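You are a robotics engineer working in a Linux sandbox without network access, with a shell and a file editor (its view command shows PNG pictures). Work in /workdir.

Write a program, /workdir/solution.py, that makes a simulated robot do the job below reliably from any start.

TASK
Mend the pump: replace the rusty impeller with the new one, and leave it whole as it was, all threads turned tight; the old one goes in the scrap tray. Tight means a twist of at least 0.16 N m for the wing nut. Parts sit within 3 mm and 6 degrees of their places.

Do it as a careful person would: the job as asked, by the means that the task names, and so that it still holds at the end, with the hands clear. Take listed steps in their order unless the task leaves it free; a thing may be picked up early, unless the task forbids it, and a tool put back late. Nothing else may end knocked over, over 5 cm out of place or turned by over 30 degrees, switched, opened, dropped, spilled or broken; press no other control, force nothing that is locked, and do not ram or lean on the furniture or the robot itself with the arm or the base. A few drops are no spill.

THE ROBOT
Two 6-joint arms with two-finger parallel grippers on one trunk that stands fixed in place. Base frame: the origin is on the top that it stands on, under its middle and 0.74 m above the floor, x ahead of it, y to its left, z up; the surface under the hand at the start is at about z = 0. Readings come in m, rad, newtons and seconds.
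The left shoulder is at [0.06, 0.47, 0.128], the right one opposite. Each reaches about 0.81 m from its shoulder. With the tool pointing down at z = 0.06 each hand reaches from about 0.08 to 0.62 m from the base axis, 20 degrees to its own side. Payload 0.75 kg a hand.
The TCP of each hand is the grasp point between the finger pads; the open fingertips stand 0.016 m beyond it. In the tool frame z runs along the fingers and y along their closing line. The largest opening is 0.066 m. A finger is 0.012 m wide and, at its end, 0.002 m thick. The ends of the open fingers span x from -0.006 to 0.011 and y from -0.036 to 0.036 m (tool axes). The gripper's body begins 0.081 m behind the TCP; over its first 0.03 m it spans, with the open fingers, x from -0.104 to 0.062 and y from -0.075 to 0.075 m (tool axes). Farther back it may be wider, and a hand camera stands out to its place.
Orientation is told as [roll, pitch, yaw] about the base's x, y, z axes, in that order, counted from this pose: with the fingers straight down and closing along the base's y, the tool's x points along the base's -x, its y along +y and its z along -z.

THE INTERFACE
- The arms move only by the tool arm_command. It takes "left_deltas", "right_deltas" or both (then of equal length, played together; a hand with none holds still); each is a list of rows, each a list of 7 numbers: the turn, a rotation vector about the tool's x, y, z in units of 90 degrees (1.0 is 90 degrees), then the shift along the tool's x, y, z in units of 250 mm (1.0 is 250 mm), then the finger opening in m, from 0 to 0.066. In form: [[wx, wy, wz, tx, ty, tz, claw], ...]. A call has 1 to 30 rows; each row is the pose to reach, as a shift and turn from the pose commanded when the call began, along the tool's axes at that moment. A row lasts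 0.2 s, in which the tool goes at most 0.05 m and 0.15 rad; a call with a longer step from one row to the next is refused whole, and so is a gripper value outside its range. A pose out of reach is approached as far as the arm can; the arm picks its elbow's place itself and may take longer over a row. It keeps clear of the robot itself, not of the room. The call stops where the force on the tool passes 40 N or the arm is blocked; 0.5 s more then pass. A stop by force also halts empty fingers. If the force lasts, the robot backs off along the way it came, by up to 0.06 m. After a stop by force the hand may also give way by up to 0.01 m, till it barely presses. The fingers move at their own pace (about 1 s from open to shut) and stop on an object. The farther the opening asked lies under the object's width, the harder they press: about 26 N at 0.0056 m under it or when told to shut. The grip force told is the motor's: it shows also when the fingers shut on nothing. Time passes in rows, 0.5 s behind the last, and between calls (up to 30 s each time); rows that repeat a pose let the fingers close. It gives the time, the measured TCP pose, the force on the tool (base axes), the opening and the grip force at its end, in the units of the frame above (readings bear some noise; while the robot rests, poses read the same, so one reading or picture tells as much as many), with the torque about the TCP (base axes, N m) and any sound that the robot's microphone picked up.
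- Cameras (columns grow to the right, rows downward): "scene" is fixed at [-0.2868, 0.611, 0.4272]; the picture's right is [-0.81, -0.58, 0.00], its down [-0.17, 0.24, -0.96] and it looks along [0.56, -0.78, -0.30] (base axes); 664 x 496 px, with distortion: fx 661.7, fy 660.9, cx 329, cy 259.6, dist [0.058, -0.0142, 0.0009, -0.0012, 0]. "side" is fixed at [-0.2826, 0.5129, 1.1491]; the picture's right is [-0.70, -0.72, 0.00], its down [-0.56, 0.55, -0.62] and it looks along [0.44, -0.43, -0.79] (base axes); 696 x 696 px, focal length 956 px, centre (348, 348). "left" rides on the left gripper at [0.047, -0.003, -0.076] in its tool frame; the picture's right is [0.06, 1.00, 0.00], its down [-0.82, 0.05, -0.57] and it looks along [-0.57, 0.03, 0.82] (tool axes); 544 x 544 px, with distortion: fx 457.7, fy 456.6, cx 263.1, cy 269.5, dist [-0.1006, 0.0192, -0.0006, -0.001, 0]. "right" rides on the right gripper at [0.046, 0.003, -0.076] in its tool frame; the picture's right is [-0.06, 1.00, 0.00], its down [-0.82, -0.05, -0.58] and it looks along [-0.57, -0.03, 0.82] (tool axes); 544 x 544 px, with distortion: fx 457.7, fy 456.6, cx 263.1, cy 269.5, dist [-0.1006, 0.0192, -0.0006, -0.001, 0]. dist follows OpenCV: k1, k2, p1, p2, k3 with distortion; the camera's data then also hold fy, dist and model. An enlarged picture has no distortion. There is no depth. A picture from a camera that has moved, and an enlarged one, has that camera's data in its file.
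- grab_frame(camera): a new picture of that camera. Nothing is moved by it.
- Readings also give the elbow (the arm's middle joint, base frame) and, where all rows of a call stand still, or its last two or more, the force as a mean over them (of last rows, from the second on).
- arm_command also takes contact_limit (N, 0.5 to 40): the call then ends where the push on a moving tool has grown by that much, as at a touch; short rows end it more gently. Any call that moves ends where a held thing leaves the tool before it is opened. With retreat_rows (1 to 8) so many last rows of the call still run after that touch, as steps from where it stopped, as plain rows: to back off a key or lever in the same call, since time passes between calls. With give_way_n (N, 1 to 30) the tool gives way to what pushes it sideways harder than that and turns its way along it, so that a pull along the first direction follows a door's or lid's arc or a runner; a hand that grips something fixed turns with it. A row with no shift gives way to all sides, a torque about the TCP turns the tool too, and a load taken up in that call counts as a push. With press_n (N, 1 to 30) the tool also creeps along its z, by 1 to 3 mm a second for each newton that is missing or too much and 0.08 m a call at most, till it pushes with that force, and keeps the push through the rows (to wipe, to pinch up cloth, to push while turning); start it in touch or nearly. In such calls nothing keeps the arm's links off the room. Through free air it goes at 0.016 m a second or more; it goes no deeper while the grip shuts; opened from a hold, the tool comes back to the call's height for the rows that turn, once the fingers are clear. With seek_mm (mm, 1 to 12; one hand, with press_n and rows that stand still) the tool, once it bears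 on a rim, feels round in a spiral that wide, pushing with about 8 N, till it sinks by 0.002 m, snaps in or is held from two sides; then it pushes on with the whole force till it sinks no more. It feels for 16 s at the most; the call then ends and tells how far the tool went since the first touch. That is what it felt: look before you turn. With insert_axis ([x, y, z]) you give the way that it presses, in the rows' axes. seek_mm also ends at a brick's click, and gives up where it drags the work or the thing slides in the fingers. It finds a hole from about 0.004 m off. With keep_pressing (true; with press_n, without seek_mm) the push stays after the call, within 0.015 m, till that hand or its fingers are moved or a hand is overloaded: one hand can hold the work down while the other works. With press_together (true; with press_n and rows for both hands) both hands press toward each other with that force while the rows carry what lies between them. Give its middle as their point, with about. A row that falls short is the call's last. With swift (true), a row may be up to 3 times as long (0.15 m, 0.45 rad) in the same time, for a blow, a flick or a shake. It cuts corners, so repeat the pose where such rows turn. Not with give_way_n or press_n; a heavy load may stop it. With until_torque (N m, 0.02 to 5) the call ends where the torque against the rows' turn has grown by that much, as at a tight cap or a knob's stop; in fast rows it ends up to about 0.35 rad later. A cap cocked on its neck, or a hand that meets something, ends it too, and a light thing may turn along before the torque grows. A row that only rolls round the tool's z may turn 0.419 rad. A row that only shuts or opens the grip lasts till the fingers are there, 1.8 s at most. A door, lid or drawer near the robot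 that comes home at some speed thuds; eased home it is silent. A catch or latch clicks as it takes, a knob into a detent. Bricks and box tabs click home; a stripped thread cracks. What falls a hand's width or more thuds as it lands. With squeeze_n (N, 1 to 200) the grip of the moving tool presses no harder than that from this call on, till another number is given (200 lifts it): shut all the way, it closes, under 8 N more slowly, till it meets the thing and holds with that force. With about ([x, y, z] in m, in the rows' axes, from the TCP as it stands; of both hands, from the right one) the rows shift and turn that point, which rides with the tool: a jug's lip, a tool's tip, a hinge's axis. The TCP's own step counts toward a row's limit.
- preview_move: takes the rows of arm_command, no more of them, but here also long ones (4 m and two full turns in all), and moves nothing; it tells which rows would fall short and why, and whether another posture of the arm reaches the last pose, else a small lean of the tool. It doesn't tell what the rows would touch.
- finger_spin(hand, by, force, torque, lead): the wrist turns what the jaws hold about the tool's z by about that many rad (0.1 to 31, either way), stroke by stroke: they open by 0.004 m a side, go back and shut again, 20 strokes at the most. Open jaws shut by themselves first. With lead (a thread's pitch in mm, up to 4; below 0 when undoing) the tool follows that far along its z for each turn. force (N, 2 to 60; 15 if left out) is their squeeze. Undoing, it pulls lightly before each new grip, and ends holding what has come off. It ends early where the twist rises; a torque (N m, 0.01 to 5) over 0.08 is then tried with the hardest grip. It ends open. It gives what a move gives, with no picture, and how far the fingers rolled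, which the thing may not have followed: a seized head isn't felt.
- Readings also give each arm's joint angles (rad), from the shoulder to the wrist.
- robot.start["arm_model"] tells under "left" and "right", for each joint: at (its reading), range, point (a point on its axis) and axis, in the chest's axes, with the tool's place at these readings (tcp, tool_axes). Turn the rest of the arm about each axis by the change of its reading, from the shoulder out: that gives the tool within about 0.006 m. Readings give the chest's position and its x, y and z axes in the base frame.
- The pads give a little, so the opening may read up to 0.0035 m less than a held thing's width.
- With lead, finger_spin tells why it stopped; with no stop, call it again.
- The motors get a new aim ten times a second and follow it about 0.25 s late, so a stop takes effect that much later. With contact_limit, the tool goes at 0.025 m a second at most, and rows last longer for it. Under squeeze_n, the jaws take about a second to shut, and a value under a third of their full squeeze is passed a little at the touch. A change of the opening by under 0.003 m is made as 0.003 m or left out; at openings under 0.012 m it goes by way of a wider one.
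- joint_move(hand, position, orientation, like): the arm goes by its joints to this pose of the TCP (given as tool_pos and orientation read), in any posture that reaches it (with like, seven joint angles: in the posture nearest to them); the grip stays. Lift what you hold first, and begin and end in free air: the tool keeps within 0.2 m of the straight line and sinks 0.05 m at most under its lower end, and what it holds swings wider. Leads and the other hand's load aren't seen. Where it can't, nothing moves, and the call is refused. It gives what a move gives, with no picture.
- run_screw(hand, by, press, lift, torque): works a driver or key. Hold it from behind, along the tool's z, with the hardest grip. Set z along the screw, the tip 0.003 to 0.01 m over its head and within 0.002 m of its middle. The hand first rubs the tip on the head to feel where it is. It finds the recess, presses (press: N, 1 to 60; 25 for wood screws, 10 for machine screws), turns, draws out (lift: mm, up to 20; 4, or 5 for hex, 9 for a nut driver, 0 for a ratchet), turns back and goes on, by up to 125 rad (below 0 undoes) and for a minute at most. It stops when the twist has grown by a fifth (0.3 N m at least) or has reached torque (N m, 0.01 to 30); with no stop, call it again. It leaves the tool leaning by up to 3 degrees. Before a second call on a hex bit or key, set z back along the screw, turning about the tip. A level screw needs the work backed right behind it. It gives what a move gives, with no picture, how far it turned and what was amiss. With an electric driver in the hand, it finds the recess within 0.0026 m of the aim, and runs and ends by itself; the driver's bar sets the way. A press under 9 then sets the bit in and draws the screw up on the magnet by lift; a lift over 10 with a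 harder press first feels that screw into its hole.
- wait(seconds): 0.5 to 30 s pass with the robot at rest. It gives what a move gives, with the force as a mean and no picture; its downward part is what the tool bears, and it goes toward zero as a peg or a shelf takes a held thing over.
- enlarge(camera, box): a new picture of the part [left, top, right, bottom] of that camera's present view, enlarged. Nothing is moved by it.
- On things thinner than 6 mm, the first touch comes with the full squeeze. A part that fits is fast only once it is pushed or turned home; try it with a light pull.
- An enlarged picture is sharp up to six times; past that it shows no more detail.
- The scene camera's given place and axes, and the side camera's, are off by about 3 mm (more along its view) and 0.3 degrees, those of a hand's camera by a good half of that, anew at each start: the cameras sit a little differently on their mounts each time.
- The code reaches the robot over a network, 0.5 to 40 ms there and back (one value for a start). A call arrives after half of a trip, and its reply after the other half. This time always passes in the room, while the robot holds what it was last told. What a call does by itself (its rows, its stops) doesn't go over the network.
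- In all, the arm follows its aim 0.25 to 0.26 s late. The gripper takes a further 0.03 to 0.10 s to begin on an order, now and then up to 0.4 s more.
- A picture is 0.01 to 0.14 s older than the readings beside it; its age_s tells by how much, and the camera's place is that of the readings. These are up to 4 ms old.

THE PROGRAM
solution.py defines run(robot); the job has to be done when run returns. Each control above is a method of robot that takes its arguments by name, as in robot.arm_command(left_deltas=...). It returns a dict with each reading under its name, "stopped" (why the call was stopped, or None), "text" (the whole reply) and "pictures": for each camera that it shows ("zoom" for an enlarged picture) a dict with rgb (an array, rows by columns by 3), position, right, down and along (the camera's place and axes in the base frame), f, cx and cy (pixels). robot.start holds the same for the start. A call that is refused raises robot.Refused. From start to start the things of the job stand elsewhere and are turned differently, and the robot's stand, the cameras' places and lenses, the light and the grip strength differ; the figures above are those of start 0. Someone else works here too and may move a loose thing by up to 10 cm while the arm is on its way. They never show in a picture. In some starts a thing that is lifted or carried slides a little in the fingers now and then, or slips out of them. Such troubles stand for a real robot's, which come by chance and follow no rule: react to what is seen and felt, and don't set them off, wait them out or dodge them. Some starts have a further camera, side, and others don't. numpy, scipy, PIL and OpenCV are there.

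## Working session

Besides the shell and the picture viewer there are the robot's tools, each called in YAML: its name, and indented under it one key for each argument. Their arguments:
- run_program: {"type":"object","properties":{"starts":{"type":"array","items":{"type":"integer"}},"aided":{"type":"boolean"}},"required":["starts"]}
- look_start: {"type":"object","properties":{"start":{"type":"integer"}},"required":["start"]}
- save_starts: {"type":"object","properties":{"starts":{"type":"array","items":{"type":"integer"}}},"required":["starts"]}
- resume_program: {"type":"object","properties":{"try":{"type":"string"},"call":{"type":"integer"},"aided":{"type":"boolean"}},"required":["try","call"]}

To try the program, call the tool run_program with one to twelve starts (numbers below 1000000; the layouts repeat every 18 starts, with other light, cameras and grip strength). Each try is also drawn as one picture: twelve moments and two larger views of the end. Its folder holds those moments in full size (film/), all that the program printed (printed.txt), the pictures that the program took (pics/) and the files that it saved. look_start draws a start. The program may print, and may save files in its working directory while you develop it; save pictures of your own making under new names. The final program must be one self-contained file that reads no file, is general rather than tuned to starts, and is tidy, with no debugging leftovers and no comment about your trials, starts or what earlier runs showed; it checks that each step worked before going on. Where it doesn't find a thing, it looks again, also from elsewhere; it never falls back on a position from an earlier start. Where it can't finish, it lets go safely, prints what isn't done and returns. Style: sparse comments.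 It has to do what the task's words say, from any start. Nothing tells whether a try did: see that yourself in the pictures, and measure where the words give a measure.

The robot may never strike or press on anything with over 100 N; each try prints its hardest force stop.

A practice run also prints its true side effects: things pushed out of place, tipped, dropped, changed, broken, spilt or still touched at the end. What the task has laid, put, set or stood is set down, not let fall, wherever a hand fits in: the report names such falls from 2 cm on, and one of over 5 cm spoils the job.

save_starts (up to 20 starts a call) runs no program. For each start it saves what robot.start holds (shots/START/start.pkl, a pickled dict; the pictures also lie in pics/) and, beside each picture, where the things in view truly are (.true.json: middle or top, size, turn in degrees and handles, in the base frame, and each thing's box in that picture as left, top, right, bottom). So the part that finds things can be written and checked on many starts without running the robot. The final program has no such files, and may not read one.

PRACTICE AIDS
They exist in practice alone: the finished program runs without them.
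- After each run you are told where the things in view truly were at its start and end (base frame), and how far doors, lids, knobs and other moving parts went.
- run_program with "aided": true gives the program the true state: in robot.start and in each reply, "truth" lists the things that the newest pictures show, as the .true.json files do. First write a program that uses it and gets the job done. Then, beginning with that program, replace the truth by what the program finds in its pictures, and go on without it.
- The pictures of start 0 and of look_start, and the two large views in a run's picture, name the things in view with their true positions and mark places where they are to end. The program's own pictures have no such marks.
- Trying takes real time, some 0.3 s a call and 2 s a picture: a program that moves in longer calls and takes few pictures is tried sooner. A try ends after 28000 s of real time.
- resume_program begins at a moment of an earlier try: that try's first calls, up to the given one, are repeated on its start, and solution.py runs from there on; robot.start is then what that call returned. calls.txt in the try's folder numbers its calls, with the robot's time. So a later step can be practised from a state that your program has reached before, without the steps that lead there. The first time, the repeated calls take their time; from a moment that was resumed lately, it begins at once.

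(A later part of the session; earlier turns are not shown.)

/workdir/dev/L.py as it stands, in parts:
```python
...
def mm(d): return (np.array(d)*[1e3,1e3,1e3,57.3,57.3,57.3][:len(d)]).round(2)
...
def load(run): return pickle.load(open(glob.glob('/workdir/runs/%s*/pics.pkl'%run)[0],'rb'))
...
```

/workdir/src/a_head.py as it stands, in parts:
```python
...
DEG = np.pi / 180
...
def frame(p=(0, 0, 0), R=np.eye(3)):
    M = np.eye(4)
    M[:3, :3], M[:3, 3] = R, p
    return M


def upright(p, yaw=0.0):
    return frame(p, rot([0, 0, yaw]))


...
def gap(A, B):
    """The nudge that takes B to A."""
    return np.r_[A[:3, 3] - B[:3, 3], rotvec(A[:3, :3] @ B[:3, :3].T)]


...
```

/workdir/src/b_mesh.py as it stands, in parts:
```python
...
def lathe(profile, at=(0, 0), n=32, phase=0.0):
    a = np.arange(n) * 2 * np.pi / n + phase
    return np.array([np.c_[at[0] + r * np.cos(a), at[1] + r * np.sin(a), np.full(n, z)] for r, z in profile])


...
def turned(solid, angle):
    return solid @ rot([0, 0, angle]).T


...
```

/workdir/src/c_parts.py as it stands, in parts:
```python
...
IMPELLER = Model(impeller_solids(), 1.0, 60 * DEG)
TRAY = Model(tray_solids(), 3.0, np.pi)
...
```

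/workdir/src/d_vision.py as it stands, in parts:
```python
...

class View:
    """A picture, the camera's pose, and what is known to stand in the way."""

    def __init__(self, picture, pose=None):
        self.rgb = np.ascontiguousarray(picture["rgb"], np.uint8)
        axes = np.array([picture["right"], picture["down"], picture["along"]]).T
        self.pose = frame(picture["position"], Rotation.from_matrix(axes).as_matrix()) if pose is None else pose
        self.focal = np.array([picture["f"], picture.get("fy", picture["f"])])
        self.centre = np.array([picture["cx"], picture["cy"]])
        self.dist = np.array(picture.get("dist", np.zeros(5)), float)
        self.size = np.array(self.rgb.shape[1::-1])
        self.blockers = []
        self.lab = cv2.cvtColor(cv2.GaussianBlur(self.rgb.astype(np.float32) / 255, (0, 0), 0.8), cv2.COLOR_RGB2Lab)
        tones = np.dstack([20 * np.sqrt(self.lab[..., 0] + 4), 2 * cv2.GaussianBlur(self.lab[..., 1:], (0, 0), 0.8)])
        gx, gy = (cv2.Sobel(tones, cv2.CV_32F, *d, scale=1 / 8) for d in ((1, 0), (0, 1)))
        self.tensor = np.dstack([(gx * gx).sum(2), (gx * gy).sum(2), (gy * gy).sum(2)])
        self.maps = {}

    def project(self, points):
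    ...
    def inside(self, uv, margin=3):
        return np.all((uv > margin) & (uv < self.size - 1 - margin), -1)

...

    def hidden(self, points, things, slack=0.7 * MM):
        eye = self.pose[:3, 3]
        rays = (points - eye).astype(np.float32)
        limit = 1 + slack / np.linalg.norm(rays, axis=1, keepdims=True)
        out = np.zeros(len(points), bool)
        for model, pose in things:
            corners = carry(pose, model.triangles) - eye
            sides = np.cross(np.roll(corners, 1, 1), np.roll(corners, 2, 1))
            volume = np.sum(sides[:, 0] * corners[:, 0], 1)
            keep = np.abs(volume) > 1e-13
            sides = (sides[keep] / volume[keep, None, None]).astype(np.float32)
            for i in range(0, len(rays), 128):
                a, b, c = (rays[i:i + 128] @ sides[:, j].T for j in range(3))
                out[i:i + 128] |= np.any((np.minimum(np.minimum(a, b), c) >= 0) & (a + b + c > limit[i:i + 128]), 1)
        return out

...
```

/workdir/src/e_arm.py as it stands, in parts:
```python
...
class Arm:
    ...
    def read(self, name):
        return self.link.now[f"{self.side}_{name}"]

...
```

View /workdir/v/a.png

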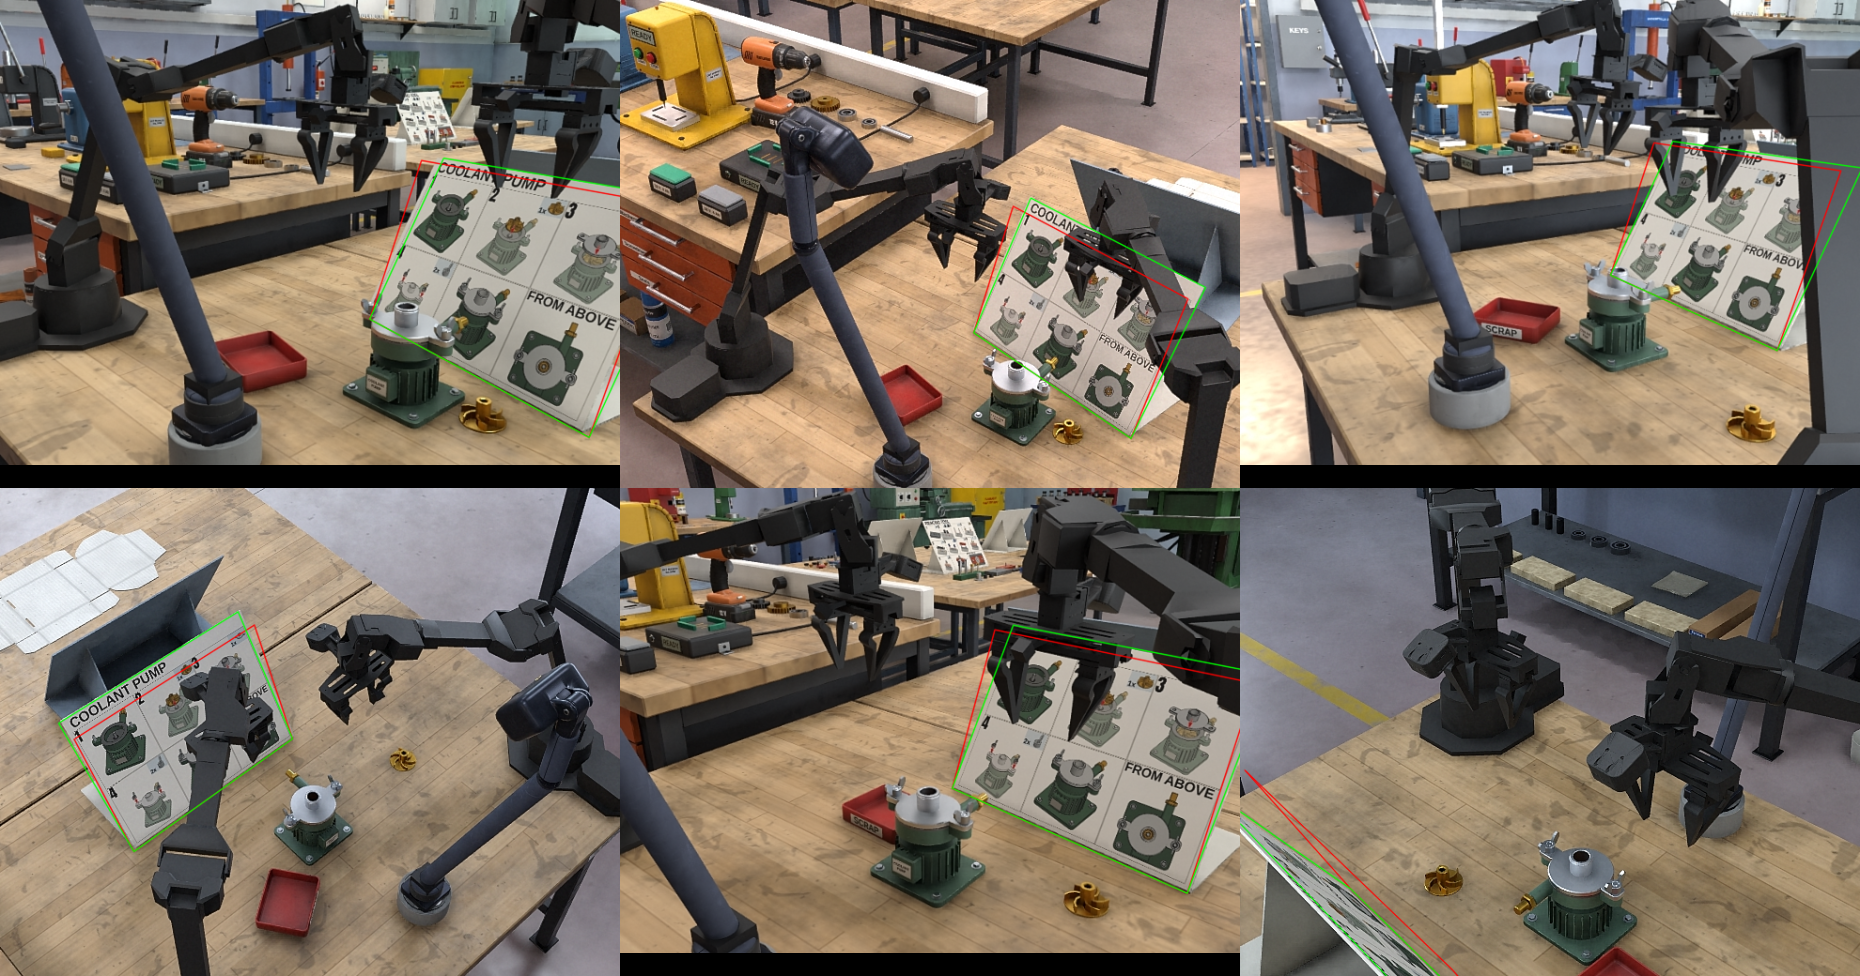

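```bash
cd /workdir && python3 - <<'EOF'
s=open('src/d_vision.py').read()
s=s.replace('''    def hidden(self, points''','''    def colour(self, name):
        """Mask of one kind of surface, judged against the wood of the table."""
        if self.masks is None:
            r, g, b = np.log(cv2.GaussianBlur(self.rgb.astype(np.float32), (0, 0), 1) + 8).transpose(2, 0, 1)
            tint = np.dstack([r - g, b - g, g])
            wood = tint[(np.abs(tint - WOOD) < (0.15, 0.14, 0.8)).all(2)]
            u, w, light = (tint - (np.median(wood, 0) if len(wood) > 5000 else WOOD)).transpose(2, 0, 1)
            self.masks = {"green": (u < -0.2) & (u + w < -0.12), "red": (u > 0.42) & (w > 0), "brass": (w < -0.22) & (u > -0.05),
                          "rust": (np.abs(u - 0.24) < 0.14) & (u + w > 0.13) & (light < -0.2),
                          "grey": (w - u > 0.2) & (np.abs(u + w) < 0.18) & (light > -0.75),
                          "wood": (np.abs(u - 0.01) < 0.09) & (np.abs(w + 0.02) < 0.13) & (light > -0.9)}
        return self.masks[name]

    def shows(self, name, points):
        uv = self.project(points.astype(np.float32))
        column, row = np.moveaxis(np.clip(uv + 0.5, 0, self.size - 1).astype(int), -1, 0)
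        return self.colour(name)[row, column] & self.inside(uv, 0)

    def hidden(self, points''')
s=s.replace("        self.maps = {}\n","        self.maps, self.masks = {}, None\n")
s=s.replace('''class View:''','''WOOD = np.array([0.15, -0.22, 5.0])
TABLE = np.stack(np.meshgrid(np.arange(0, 0.6, 0.006), np.arange(-0.5, 0.5, 0.006), [0.0]), -1).reshape(-1, 3)


class View:''')
s=s.rstrip('\n')+'''


def likely_places(views, colour, body, around, places=TABLE, count=3):
    """Where on the table the points of body show this colour and the points around it do not: (score, place), best first."""
    score = np.zeros(len(places))
    for view in views:
        near = np.flatnonzero(view.inside(view.project(places + body.mean(0)), -60))
        inner, outer = (view.shows(colour, places[near, None] + points).mean(1) for points in (body, around))
        score[near] += np.maximum(inner - outer, 0)
    found = []
    for _ in range(count):
        best = np.argmax(score)
        if score[best] > 0.12:
            found.append((score[best], places[best]))
        score[np.linalg.norm(places - places[best], axis=1) < 0.03 + np.abs(body[:, :2]).max()] = 0
    return found


'''
open('src/d_vision.py','w').write(s)
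EOF
cat > dev/t12.py <<'EOF'
exec(open('/workdir/dev/L.py').read())
def shape(model,base=0):
    pts=model.points+[0,0,base]; r=np.linalg.norm(pts[:,:2],axis=1); R=np.percentile(r,90)
    body=pts[np.random.default_rng(0).choice(len(pts),50)]*[0.8,0.8,1]
    return body,lathe([(1.3*R+0.012,pts[:,2].mean())],n=20)[0]
def board(across,up): return np.array([(0.57*z,y,z) for y in across for z in up])
LB=board(np.linspace(-.2,.2,9),(0.01,0.04,0.1,0.16,0.22)); LA=np.vstack([board((-.24,.24),(0.04,0.1,0.16,0.22)),[(-0.015,y,0) for y in np.linspace(-.2,.2,12)]])
for s in (range(18) if len(sys.argv)<2 else map(int,sys.argv[1:])):
    st=pickle.load(open(f'shots/{s}/start.pkl','rb')); V={c:View(p) for c,p in st['pictures'].items()}
    T={x['name']:x for c in V for x in json.load(open(f'shots/{s}/pics/000_{c}.true.json'))['things']}
    for cams in (['scene'],['scene','left','right'],list(V)):
        vs=[V[c] for c in cams]; out=[]; t0=time.time()
        for n,col,(b,r) in (('pump cover','green',(np.vstack(lathe([(.045,.006),(.03,.03),(.03,.05),(.03,.075)],n=10)),lathe([(.11,.0)],n=20)[0])),('new impeller','brass',shape(IMPELLER)),('scrap tray','red',shape(TRAY))):
            f=likely_places(vs,col,b,r); out.append(' '.join('%.2f:%3d'%(sc,1e3*np.linalg.norm(p[:2]-T[n]['centre'][:2])) for sc,p in f).ljust(28))
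        c=[(sc,upright(p,y)) for y in np.arange(-.4,.41,.1) for sc,p in likely_places(vs,'grey',turned(LB,y),turned(LA,y),TABLE.reshape(167,100,3)[::2,::2].reshape(-1,3),1)]
        sc,M=max(c,key=lambda x:x[0]); t=T['pump leaflet']; G=upright([*t['centre'][:2],0],(t['yaw']+90)*DEG)@frame([-0.0965,0,0])
        print(s,len(cams),*out,'leaf %.2f'%sc,mm(gap(M,G))[[0,1,5]].round(),'%.1f'%(time.time()-t0))
EOF
python3 dev/t12.py
```

```text
0 1 0.78: 25 0.55:256 0.50:101   0.86:  2 0.26:356            0.96: 17 0.29: 83 0.29: 90   leaf 0.76 [-26.  48. -14.] 0.4
0 3 1.12:262 0.95: 22 0.90: 54   0.86:  2 0.26:356 0.14:393   1.44: 20 0.69: 96 0.55: 95   leaf 1.22 [-26.  60. -14.] 0.6
0 4 1.67: 46 1.50:262 0.97: 34   1.86:  2 0.40:261 0.26:356   2.38: 12 1.00: 84 0.86: 89   leaf 1.71 [-14.  36. -14.] 1.0
1 1 0.75: 55 0.53: 26 0.45:131   0.70: 25 0.22:163 0.15: 32   0.72: 15 0.28: 83 0.27: 73   leaf 0.57 [-180. -407.    0.] 0.5
1 3 0.95: 10 0.90:254 0.75: 80   1.46: 13 0.62:290 0.46:209   1.08: 21 0.64: 77 0.40: 57   leaf 1.07 [ -0. -11.  -6.] 0.7
1 4 1.45: 55 1.45:262 0.97: 26   2.28:  8 0.78:206 0.62:290   1.16: 16 0.90: 71 0.38: 63   leaf 1.67 [ -0. -11.   0.] 1.1
2 1 0.78: 12 0.55: 89 0.40:193   0.98:  8 0.40:293 0.26:309   0.88: 13 0.37: 75 0.21: 90   leaf 0.80 [-10. -11.  -0.] 0.4
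2 3 0.93: 18 0.62: 75 0.55:178   1.36:  0 0.54:111 0.40:293   0.88: 13 0.37: 75 0.21: 90   leaf 1.56 [-10.  13.   5.] 0.6
2 4 1.55: 12 0.88: 89 0.78:178   2.26:  0 0.54:111 0.40:186   1.56: 13 0.71: 75 0.37: 87   leaf 2.02 [-10. -11.  -0.] 1.0
3 1 0.72: 53 0.60: 26 0.50:229   1.00:  8 0.36:268            0.52: 22 0.42: 63 0.23:106   leaf 0.75 [ 7. -4.  0.] 0.4
3 3 1.05:237 1.03: 71 0.83: 14   1.84: 16 0.36:268 0.24:155   1.38: 15 0.43: 82 0.41: 76   leaf 1.37 [-5.  8.  0.] 0.7
3 4 1.52: 14 1.10:237 1.03: 71   2.56:  8 0.58:128 0.36:268   2.00: 12 0.68: 81 0.58: 87   leaf 1.88 [  7. -16.   0.] 1.1
4 1 0.80: 23 0.50: 99 0.50: 54   1.00:  1 0.28:378            0.42: 30 0.21: 60 0.18:102   leaf 0.73 [ -27. -100.   21.] 0.4
4 3 1.00: 23 0.90:196 0.68:204   1.00:  1 0.36:254 0.28:378   1.44: 21 0.64: 93 0.49: 62   leaf 1.33 [-39. -52.  15.] 0.7
4 4 1.77: 23 1.07:204 0.68: 99   1.90:  1 0.36:254 0.28:378   1.72: 21 0.68: 60 0.64: 93   leaf 1.76 [-15. -40.  10.] 1.2
5 1 0.82: 26 0.62:101 0.43: 52   0.55: 19 0.21: 37            0.78:  8 0.27: 82 0.25: 82   leaf 0.72 [ 19. -23.   0.] 0.5
5 3 1.40: 26 0.88:233 0.62:101   1.36: 11 0.56:211 0.21: 61   1.34: 29 0.68: 50 0.54: 92   leaf 1.52 [ -5. -11.   0.] 0.9
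5 4 1.78: 17 1.12:233 0.95: 60   2.32:  5 0.56:211 0.26:208   1.86: 23 0.97: 56 0.86: 64   leaf 2.18 [ -5. -11.   0.] 1.4
6 1 0.75: 64 0.60: 12 0.40:140   0.18: 70                     0.74:  8 0.31: 77 0.19: 87   leaf 0.59 [-13.  38.  -3.] 0.4
6 3 0.93: 64 0.88:203 0.60: 29   1.00: 24 0.58:244 0.22:315   1.30: 15 0.55: 63 0.30: 75   leaf 1.17 [-1. 38. -3.] 0.8
6 4 1.32: 32 1.07:207 0.70: 49   1.60: 19 0.58:244 0.44:171   1.96: 15 0.85: 63 0.46: 75   leaf 1.98 [-1. 38. -3.] 1.1
7 1 0.80: 26 0.52:101 0.47: 49   1.00:  0 0.34:457 0.15: 55   0.70: 10 0.23: 88 0.22: 72   leaf 0.73 [-36. -73.  23.] 0.4
7 3 1.12: 24 1.07:255 0.80: 53   1.38:  0 0.40:382 0.36:229   0.70: 10 0.23: 88 0.22: 72   leaf 1.39 [-0. -1.  0.] 0.7
7 4 1.38: 19 1.07:255 0.93: 58   2.38:  0 0.62:231 0.40:382   1.38: 12 0.39: 73 0.34: 88   leaf 2.09 [-0. -1.  0.] 1.1
8 1 0.75: 31 0.55: 47 0.40:108   1.00:  2 0.56:302            0.50: 19 0.46: 70 0.21:113   leaf 0.84 [-2. -3. -1.] 0.4
8 3 1.27: 23 1.07:250 0.97: 67   1.96: 12 0.56:302 0.52:205   1.22: 13 0.57: 87 0.40:105   leaf 1.68 [10. 21. -1.] 0.6
8 4 1.77: 51 1.40: 36 1.07:250   2.86:  2 0.84:196 0.56:302   1.90: 17 0.87: 74 0.80: 63   leaf 2.25 [10. 21. -1.] 1.1
9 1 0.70: 11 0.62: 89 0.50:193   1.00:  8 0.24:396            0.80:  8 0.28: 78 0.26: 86   leaf 0.74 [-6. -1. -3.] 0.4
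9 3 0.70: 11 0.62: 89 0.50:193   1.00:  8 0.24:396            0.80:  8 0.28: 78 0.26: 86   leaf 0.76 [-6. 95. -3.] 0.6
9 4 1.18: 19 0.85:193 0.68: 60   1.88:  8 0.50:203 0.24:396   1.66:  8 0.61: 82 0.41: 86   leaf 1.49 [-6. -1. -3.] 1.0
10 1 0.75: 17 0.60: 95 0.47:232   0.80:  6 0.34:174            0.64: 20 0.22: 71 0.21: 93   leaf 0.59 [-11.  -9.   4.] 0.4
10 3 1.05:232 0.95: 37 0.77: 40   1.44:  6 0.60:140 0.34:174   1.58: 25 0.55:104 0.55: 81   leaf 1.06 [-11. -21.   4.] 0.7
10 4 1.62: 25 1.25:232 0.72: 52   2.28:  6 0.60:140 0.50:193   2.16:  7 1.35: 85 0.75: 77   leaf 1.64 [-11. -21.   4.] 1.1
11 1 0.78: 29 0.52: 64 0.45:241   1.00: 11 0.38:375 0.18:424   0.66: 31 0.41: 49 0.28: 96   leaf 0.79 [16.  7.  3.] 0.4
11 3 1.25:231 0.88: 51 0.67: 69   1.21: 13 0.58:236 0.38:375   1.25:  3 0.51: 87 0.43: 76   leaf 1.63 [16. -5.  3.] 0.7
11 4 1.60: 26 1.43:241 0.80: 52   1.89:  5 0.58:236 0.44:148   1.99: 11 0.74: 83 0.56: 76   leaf 2.13 [  4. -17.   3.] 1.1
12 1 0.75:  4 0.65: 73 0.38:201   0.83: 12 0.32:152 0.13: 42   0.74: 31 0.29: 61 0.26:101   leaf 0.58 [3. 6. 1.] 0.4
12 3 0.97: 38 0.85:244 0.75: 56   1.60: 10 0.42:189 0.32:152   0.74: 31 0.29: 61 0.26:101   leaf 1.22 [15. -6.  1.] 0.7
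12 4 1.52: 12 0.85:247 0.78: 65   2.53:  4 0.58:180 0.42:189   1.38: 23 0.52: 67 0.51: 93   leaf 1.38 [15. -6.  1.] 1.0
13 1 0.83: 29 0.58: 47 0.53:105   0.78:  4 0.19: 50 0.16:295   0.70: 22 0.28: 78 0.25: 56   leaf 0.67 [  16. -128.   -9.] 0.4
13 3 1.35: 17 1.15:161 0.70: 89   1.68:  4 0.54:181 0.28:349   1.44: 15 0.57: 79 0.35: 62   leaf 1.66 [16. -8.  2.] 0.7
13 4 1.75: 21 1.25:172 0.80: 57   2.68:  4 0.54:181 0.44:122   2.06: 15 0.80: 78 0.48: 62   leaf 2.36 [  4. -20.   2.] 1.0
14 1 0.75: 51 0.60:235 0.55: 29   1.00:  9 0.28:359            0.78:  8 0.34: 88 0.27: 85   leaf 0.75 [15. 33. -1.] 0.4
14 3 0.85:235 0.83: 16 0.67: 81   1.00:  9 0.62:195 0.38:394   0.78:  8 0.34: 88 0.27: 85   leaf 1.38 [ 3.  9. -1.] 0.7
14 4 1.45: 43 1.35:235 0.78: 34   1.78:  9 0.62:195 0.38:394   1.70: 12 0.58: 85 0.50: 88   leaf 1.87 [ 3.  9. -1.] 1.1
15 1 0.75: 68 0.60: 26 0.38:212   0.82: 16 0.30:162            0.78: 21 0.31: 66 0.17: 62   leaf 0.62 [ -51. -100.    1.] 0.4
15 3 0.93:  2 0.73: 78 0.48:172   1.76: 16 0.40:218 0.36:195   1.08: 12 0.71: 76 0.31: 70   leaf 1.22 [-3. 20. -5.] 0.7
15 4 1.60: 41 1.00: 43 0.48:172   2.40: 12 0.56:177 0.40:218   1.86: 13 0.63: 84 0.50: 70   leaf 1.44 [-3.  8.  1.] 1.0
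16 1 0.78: 29 0.55:109 0.50: 47   1.00:  5 0.62:303            0.30: 63 0.28: 89 0.22: 23   leaf 0.82 [  1. -11.   1.] 0.4
16 3 1.27: 24 0.88:267 0.67: 97   1.89:  6 0.62:303 0.14:314   1.16:  8 0.51: 87 0.38: 89   leaf 1.53 [  1. -11.   1.] 0.7
16 4 1.80: 35 1.08: 43 1.00:257   2.89:  6 0.62:303 0.48:121   2.08:  4 0.84: 86 0.63: 82   leaf 2.33 [ 13. -11.   1.] 1.1
17 1 0.78: 44 0.60: 39 0.55:590   1.00:  5 0.50:405 0.24:388   0.62: 46 0.34: 38 0.26: 97   leaf 0.73 [-22. -31.  11.] 0.4
17 3 0.78: 44 0.60:195 0.60: 39   1.00:  5 0.50:405 0.30:227   0.62: 46 0.34: 38 0.26: 97   leaf 1.07 [  2. -55.   6.] 0.6
17 4 1.15:159 1.12: 12 0.85:329   1.96:  2 0.50:405 0.46:411   1.28:  7 0.63: 82 0.58: 86   leaf 1.77 [2. 5. 0.] 1.1
```

```bash
cd /workdir && python3 - <<'EOF'
s=open('src/d_vision.py').read()
s=s.replace('''        inner, outer = (view.shows(colour, places[near, None] + points).mean(1) for points in (body, around))
        score[near] += np.maximum(inner - outer, 0)
''','''        for points, name, weight in ((body, colour, 1), (around, colour, -1), (body, "wood", -wood)):
            score[near] += weight * view.shows(name, places[near, None] + points).mean(1)
''').replace("places=TABLE, count=3):","places=TABLE, count=3, wood=0.5):")
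open('src/d_vision.py','w').write(s)
EOF
cat > dev/t12.py <<'EOF'
exec(open('/workdir/dev/L.py').read())
def shape(model,base=0):
    pts=model.points+[0,0,base]; r=np.linalg.norm(pts[:,:2],axis=1); R=np.percentile(r,90)
    body=pts[np.random.default_rng(0).choice(len(pts),50)]*[0.8,0.8,1]
    return body,lathe([(1.3*R+0.012,pts[:,2].mean())],n=20)[0]
def board(across,up): return np.array([(0.57*z,y,z) for y in across for z in up])
LB=board(np.linspace(-.2,.2,11),(0.008,0.02,0.06,0.14,0.24)); LA=np.array([(x,y,0) for y in np.linspace(-.2,.2,11) for x in (-0.01,-0.025)])
PB,PA=np.vstack(lathe([(.055,.006),(.03,.03),(.03,.05),(.03,.075)],n=10)),lathe([(.11,.0)],n=20)[0]
for s in (range(18) if len(sys.argv)<2 else map(int,sys.argv[1:])):
    st=pickle.load(open(f'shots/{s}/start.pkl','rb')); V={c:View(p) for c,p in st['pictures'].items()}
    T={x['name']:x for c in V for x in json.load(open(f'shots/{s}/pics/000_{c}.true.json'))['things']}
    for cams in (['scene'],['scene','left','right'],list(V)):
        vs=[V[c] for c in cams]; out=[]; t0=time.time()
        for n,col,(b,r) in (('pump cover','green',(PB,PA)),('new impeller','brass',shape(IMPELLER)),('scrap tray','red',shape(TRAY))):
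            f=likely_places(vs,col,b,r); out.append(' '.join('%.2f:%3d'%(sc,1e3*np.linalg.norm(p[:2]-T[n]['centre'][:2])) for sc,p in f).ljust(28))
        c=[(sc,upright(p,y)) for y in np.arange(-.4,.41,.1) for sc,p in likely_places(vs,'grey',turned(LB,y),turned(LA,y),TABLE.reshape(167,100,3)[::2,::2].reshape(-1,3),1,2)]
        sc,M=max(c,key=lambda x:x[0]); t=T['pump leaflet']; G=upright([*t['centre'][:2],0],(t['yaw']+90)*DEG)@frame([-0.0965,0,0])
        print(s,len(cams),*out,'leaf %.2f'%sc,mm(gap(M,G))[[0,1,5]].round(),'%.1f'%(time.time()-t0))
EOF
python3 dev/t12.py
```

```text
0 1 0.70: 11 0.55: 88 0.50:256   0.83:  2 0.18:391            0.96: 17 0.23: 95            leaf 0.54 [-2. -0. -3.] 0.8
0 3 1.04:262 0.91: 11 0.64: 75   0.83:  2 0.18:391            1.44: 20 0.48: 95            leaf 1.19 [10. -0. -3.] 1.2
0 4 1.39: 54 1.37:262 0.76: 37   1.83:  2 0.18:391            2.35: 12 0.67: 89 0.18: 84   leaf 1.73 [10. -0. -3.] 2.0
1 1 0.65: 80 0.54:  9 0.29:228   0.57: 25                     0.66:  5 0.13: 83            leaf 0.64 [-12.  13.   0.] 0.8
1 3 0.78:257 0.74:  8 0.61: 92   1.27: 13 0.34:352 0.16:301   0.94: 16 0.35: 71            leaf 1.18 [-12.  13.   0.] 1.4
1 4 1.24:262 1.20: 50 0.49:258   2.03:  8 0.36:352 0.16:301   1.04: 16 0.31: 71            leaf 1.74 [ -0. -11.   0.] 2.1
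2 1 0.71:  9 0.49: 84 0.34:193   0.98:  8 0.39:293 0.24:316   0.86: 13 0.20: 66            leaf 0.72 [2. 1. 5.] 0.7
2 3 0.79:  8 0.45:178 0.41: 89   1.21:  0 0.38:289 0.30:176   0.86: 13 0.20: 66            leaf 1.31 [ 2.  1. -0.] 1.2
2 4 1.51:  8 0.61:178 0.50:174   2.11:  0 0.40:186 0.38:289   1.53: 13 0.26: 75            leaf 1.90 [ 2.  1. -0.] 2.0
3 1 0.71:  4 0.49: 87 0.45:229   1.00:  8 0.26:287            0.48: 22 0.17: 63            leaf 0.73 [7. 8. 0.] 0.7
3 3 0.94:237 0.81: 71 0.69: 20   1.78: 10 0.17:292 0.15:162   1.27: 15 0.17:110            leaf 1.11 [-5. -4.  0.] 1.2
3 4 1.40: 14 0.68:232 0.54: 76   2.39:  8 0.13:162            1.72: 15 0.42: 81            leaf 1.93 [ 7. -4.  0.] 2.0
4 1 0.71: 15 0.39:263 0.36: 98   1.00:  1 0.27:382            0.40:  9                     leaf 0.45 [ -15. -136.   27.] 0.8
4 3 0.88: 15 0.85:196 0.44:204   1.00:  1 0.27:382 0.20:335   1.37: 21 0.46: 93 0.25: 60   leaf 0.66 [-15. -28.   4.] 1.3
4 4 1.55: 15 0.91:196 0.51:245   1.85:  1 0.25:382 0.20:335   1.58: 16 0.27: 93            leaf 1.16 [ 9. -4. -2.] 2.0
5 1 0.71: 26 0.49:114 0.34: 60   0.38: 19                     0.76:  8 0.15: 72            leaf 0.70 [ 31. -35.   6.] 0.8
5 3 1.15: 26 0.70:237 0.31:120   1.26: 11                     1.25: 22 0.15: 56 0.14: 86   leaf 0.98 [-5.  1. -5.] 1.3
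5 4 1.56:  2 0.94:252 0.32:362   2.18: 11 0.18:302            1.59:  8                     leaf 1.58 [-5.  1.  0.] 2.1
6 1 0.71: 64 0.44: 29 0.30:200                                0.69:  8 0.13: 85            leaf 0.67 [-1.  2. -3.] 0.7
6 3 0.83: 55 0.71:202 0.43:210   0.93: 25 0.19:315 0.15:188   1.21:  8 0.27: 88 0.26: 72   leaf 1.09 [ 11. -22.  -3.] 1.3
6 4 1.11: 32 0.90:207 0.35:210   1.41: 19 0.21:191 0.19:315   1.80:  3 0.41: 87 0.27: 80   leaf 1.63 [-1. 38. -3.] 1.9
7 1 0.74: 20 0.44:271 0.37:106   1.00:  0 0.32:457            0.65: 10 0.13: 72            leaf 0.57 [ 12. -97.  -6.] 0.6
7 3 0.95: 16 0.90:255 0.56: 71   1.21:  0 0.37:382 0.32:457   0.65: 10 0.13: 72            leaf 0.98 [12. -1.  0.] 1.1
7 4 1.25:  8 0.88:255 0.53:258   2.21:  0 0.37:382 0.32:457   1.19: 12                     leaf 1.53 [12. -1.  0.] 1.8
8 1 0.74: 14 0.46: 92 0.35:284   1.00:  2 0.49:302            0.50: 14 0.42: 70            leaf 0.84 [10. 33. -1.] 0.6
8 3 1.15: 11 0.94:250 0.56: 76   1.94: 12 0.13:281            1.12: 17 0.63: 77            leaf 1.65 [10. 33. -1.] 1.1
8 4 1.56: 16 0.94:250 0.69:280   2.81:  2 0.13:281            1.66: 17 0.76: 74 0.41: 63   leaf 2.02 [10.  9. -1.] 1.8
9 1 0.66:  5 0.51: 90 0.44:219   1.00:  8 0.22:396            0.75:  8                     leaf 0.78 [-6. 35. -3.] 0.7
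9 3 0.66:  5 0.51: 90 0.44:219   1.00:  8 0.22:396            0.75:  8                     leaf 0.78 [-6. 35. -3.] 1.0
9 4 1.04: 13 0.73:193 0.25:277   1.83:  8 0.22:396 0.13:375   1.58:  8 0.19: 82            leaf 1.51 [ 6. -1.  2.] 1.7
10 1 0.69: 14 0.44:245 0.36: 98   0.78:  8 0.27:174            0.63: 12 0.17: 85 0.17: 68   leaf 0.45 [  37. -105.   15.] 0.7
10 3 0.95:245 0.87: 13 0.39:325   1.33:  6 0.25:204 0.14:327   1.39: 13 0.60: 91 0.41: 75   leaf 0.84 [ 1. 15. -2.] 1.2
10 4 1.38:  6 1.03:242 0.41:327   2.10:  6 0.20:204 0.19:220   2.02:  7 0.98: 85 0.15: 81   leaf 1.51 [ 1. 15. -2.] 1.9
11 1 0.71: 17 0.59: 69 0.41:241   1.00: 11 0.30:383            0.66: 31 0.14: 49            leaf 0.73 [ 16. -53.  -3.] 0.7
11 3 1.11:231 0.79: 19 0.59: 69   0.94: 13 0.29:385 0.27:265   1.07:  3 0.19: 83 0.18: 83   leaf 1.12 [ 28. -17.   3.] 1.2
11 4 1.34: 19 1.21:241 0.50:324   1.54:  5 0.29:385 0.27:265   1.74: 11                     leaf 1.26 [ 16. -41.   9.] 1.9
12 1 0.74:  4 0.50: 86 0.30:236   0.80: 12 0.17:152            0.63: 23                     leaf 0.58 [ 3. -6.  1.] 0.8
12 3 0.80: 38 0.71:247 0.62:274   1.52: 12 0.22:274 0.22:405   0.63: 23                     leaf 1.16 [15.  6.  1.] 1.3
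12 4 1.45:  4 0.71:247 0.63:274   2.45:  4 0.39:186 0.22:274   1.15: 15                     leaf 0.94 [15.  6.  1.] 1.7
13 1 0.76: 16 0.42:101 0.31: 69   0.68:  4 0.13:295            0.61:  7 0.38: 72 0.14: 81   leaf 0.87 [ 4. -8.  2.] 0.7
13 3 1.18: 20 1.04:168 0.40:242   1.55:  4 0.22:349            1.21: 15 0.38: 78            leaf 1.50 [16.  4.  2.] 1.3
13 4 1.46:  8 1.11:187 0.33:368   2.55:  4 0.25: 99 0.22:349   1.67: 15 0.54: 78            leaf 1.85 [ 4. -8.  2.] 1.9
14 1 0.71: 15 0.51:235 0.40:102   1.00:  9 0.23:385            0.74:  4 0.28: 79            leaf 0.74 [ 3.  9. -1.] 0.7
14 3 0.74: 16 0.71:243 0.65: 81   1.00:  9 0.34:394 0.23:312   0.74:  4 0.28: 79            leaf 1.12 [ 3. -3. -1.] 1.2
14 4 1.30: 50 1.11:235 0.58:392   1.71:  4 0.34:394 0.23:312   1.62: 12 0.44: 85            leaf 1.69 [ 3. -3. -1.] 1.8
15 1 0.71: 10 0.54: 98 0.33:261   0.77: 16 0.29:160            0.74: 21                     leaf 0.51 [-3. 92. -5.] 0.7
15 3 0.86:  4 0.54: 88 0.42:179   1.71: 16 0.35:273 0.32:160   1.01: 12 0.14: 76            leaf 0.93 [-3. 20. -5.] 1.2
15 4 1.35:  6 0.39:185 0.30:250   2.22:  8 0.51:177 0.35:273   1.65: 13                     leaf 0.64 [-3. 20.  1.] 1.7
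16 1 0.72: 29 0.41:116 0.40: 58   1.00:  5 0.61:303            0.23:  6 0.19: 89            leaf 0.85 [1. 1. 1.] 0.7
16 3 1.15: 24 0.78:267 0.47:408   1.87:  6 0.59:297            1.15:  8                     leaf 1.55 [1. 1. 1.] 1.3
16 4 1.59: 24 0.88:293 0.50:399   2.87:  6 0.45:295 0.34:117   2.07:  4 0.26: 82 0.18: 86   leaf 2.25 [1. 1. 1.] 2.1
17 1 0.69:  5 0.55:590 0.54: 86   1.00:  5 0.50:405 0.20:383   0.54: 13 0.26: 84 0.18: 92   leaf 0.58 [ 2. -7.  0.] 0.7
17 3 0.69:  5 0.54: 86 0.54:159   1.00:  5 0.50:405 0.29:227   0.54: 13 0.26: 84 0.18: 92   leaf 1.00 [ 2. -7.  6.] 1.1
17 4 1.07:159 0.99:  4 0.77:345   1.95:  2 0.50:405 0.24:227   1.17:  7 0.27: 82 0.19: 86   leaf 1.50 [2. 5. 0.] 1.9
```

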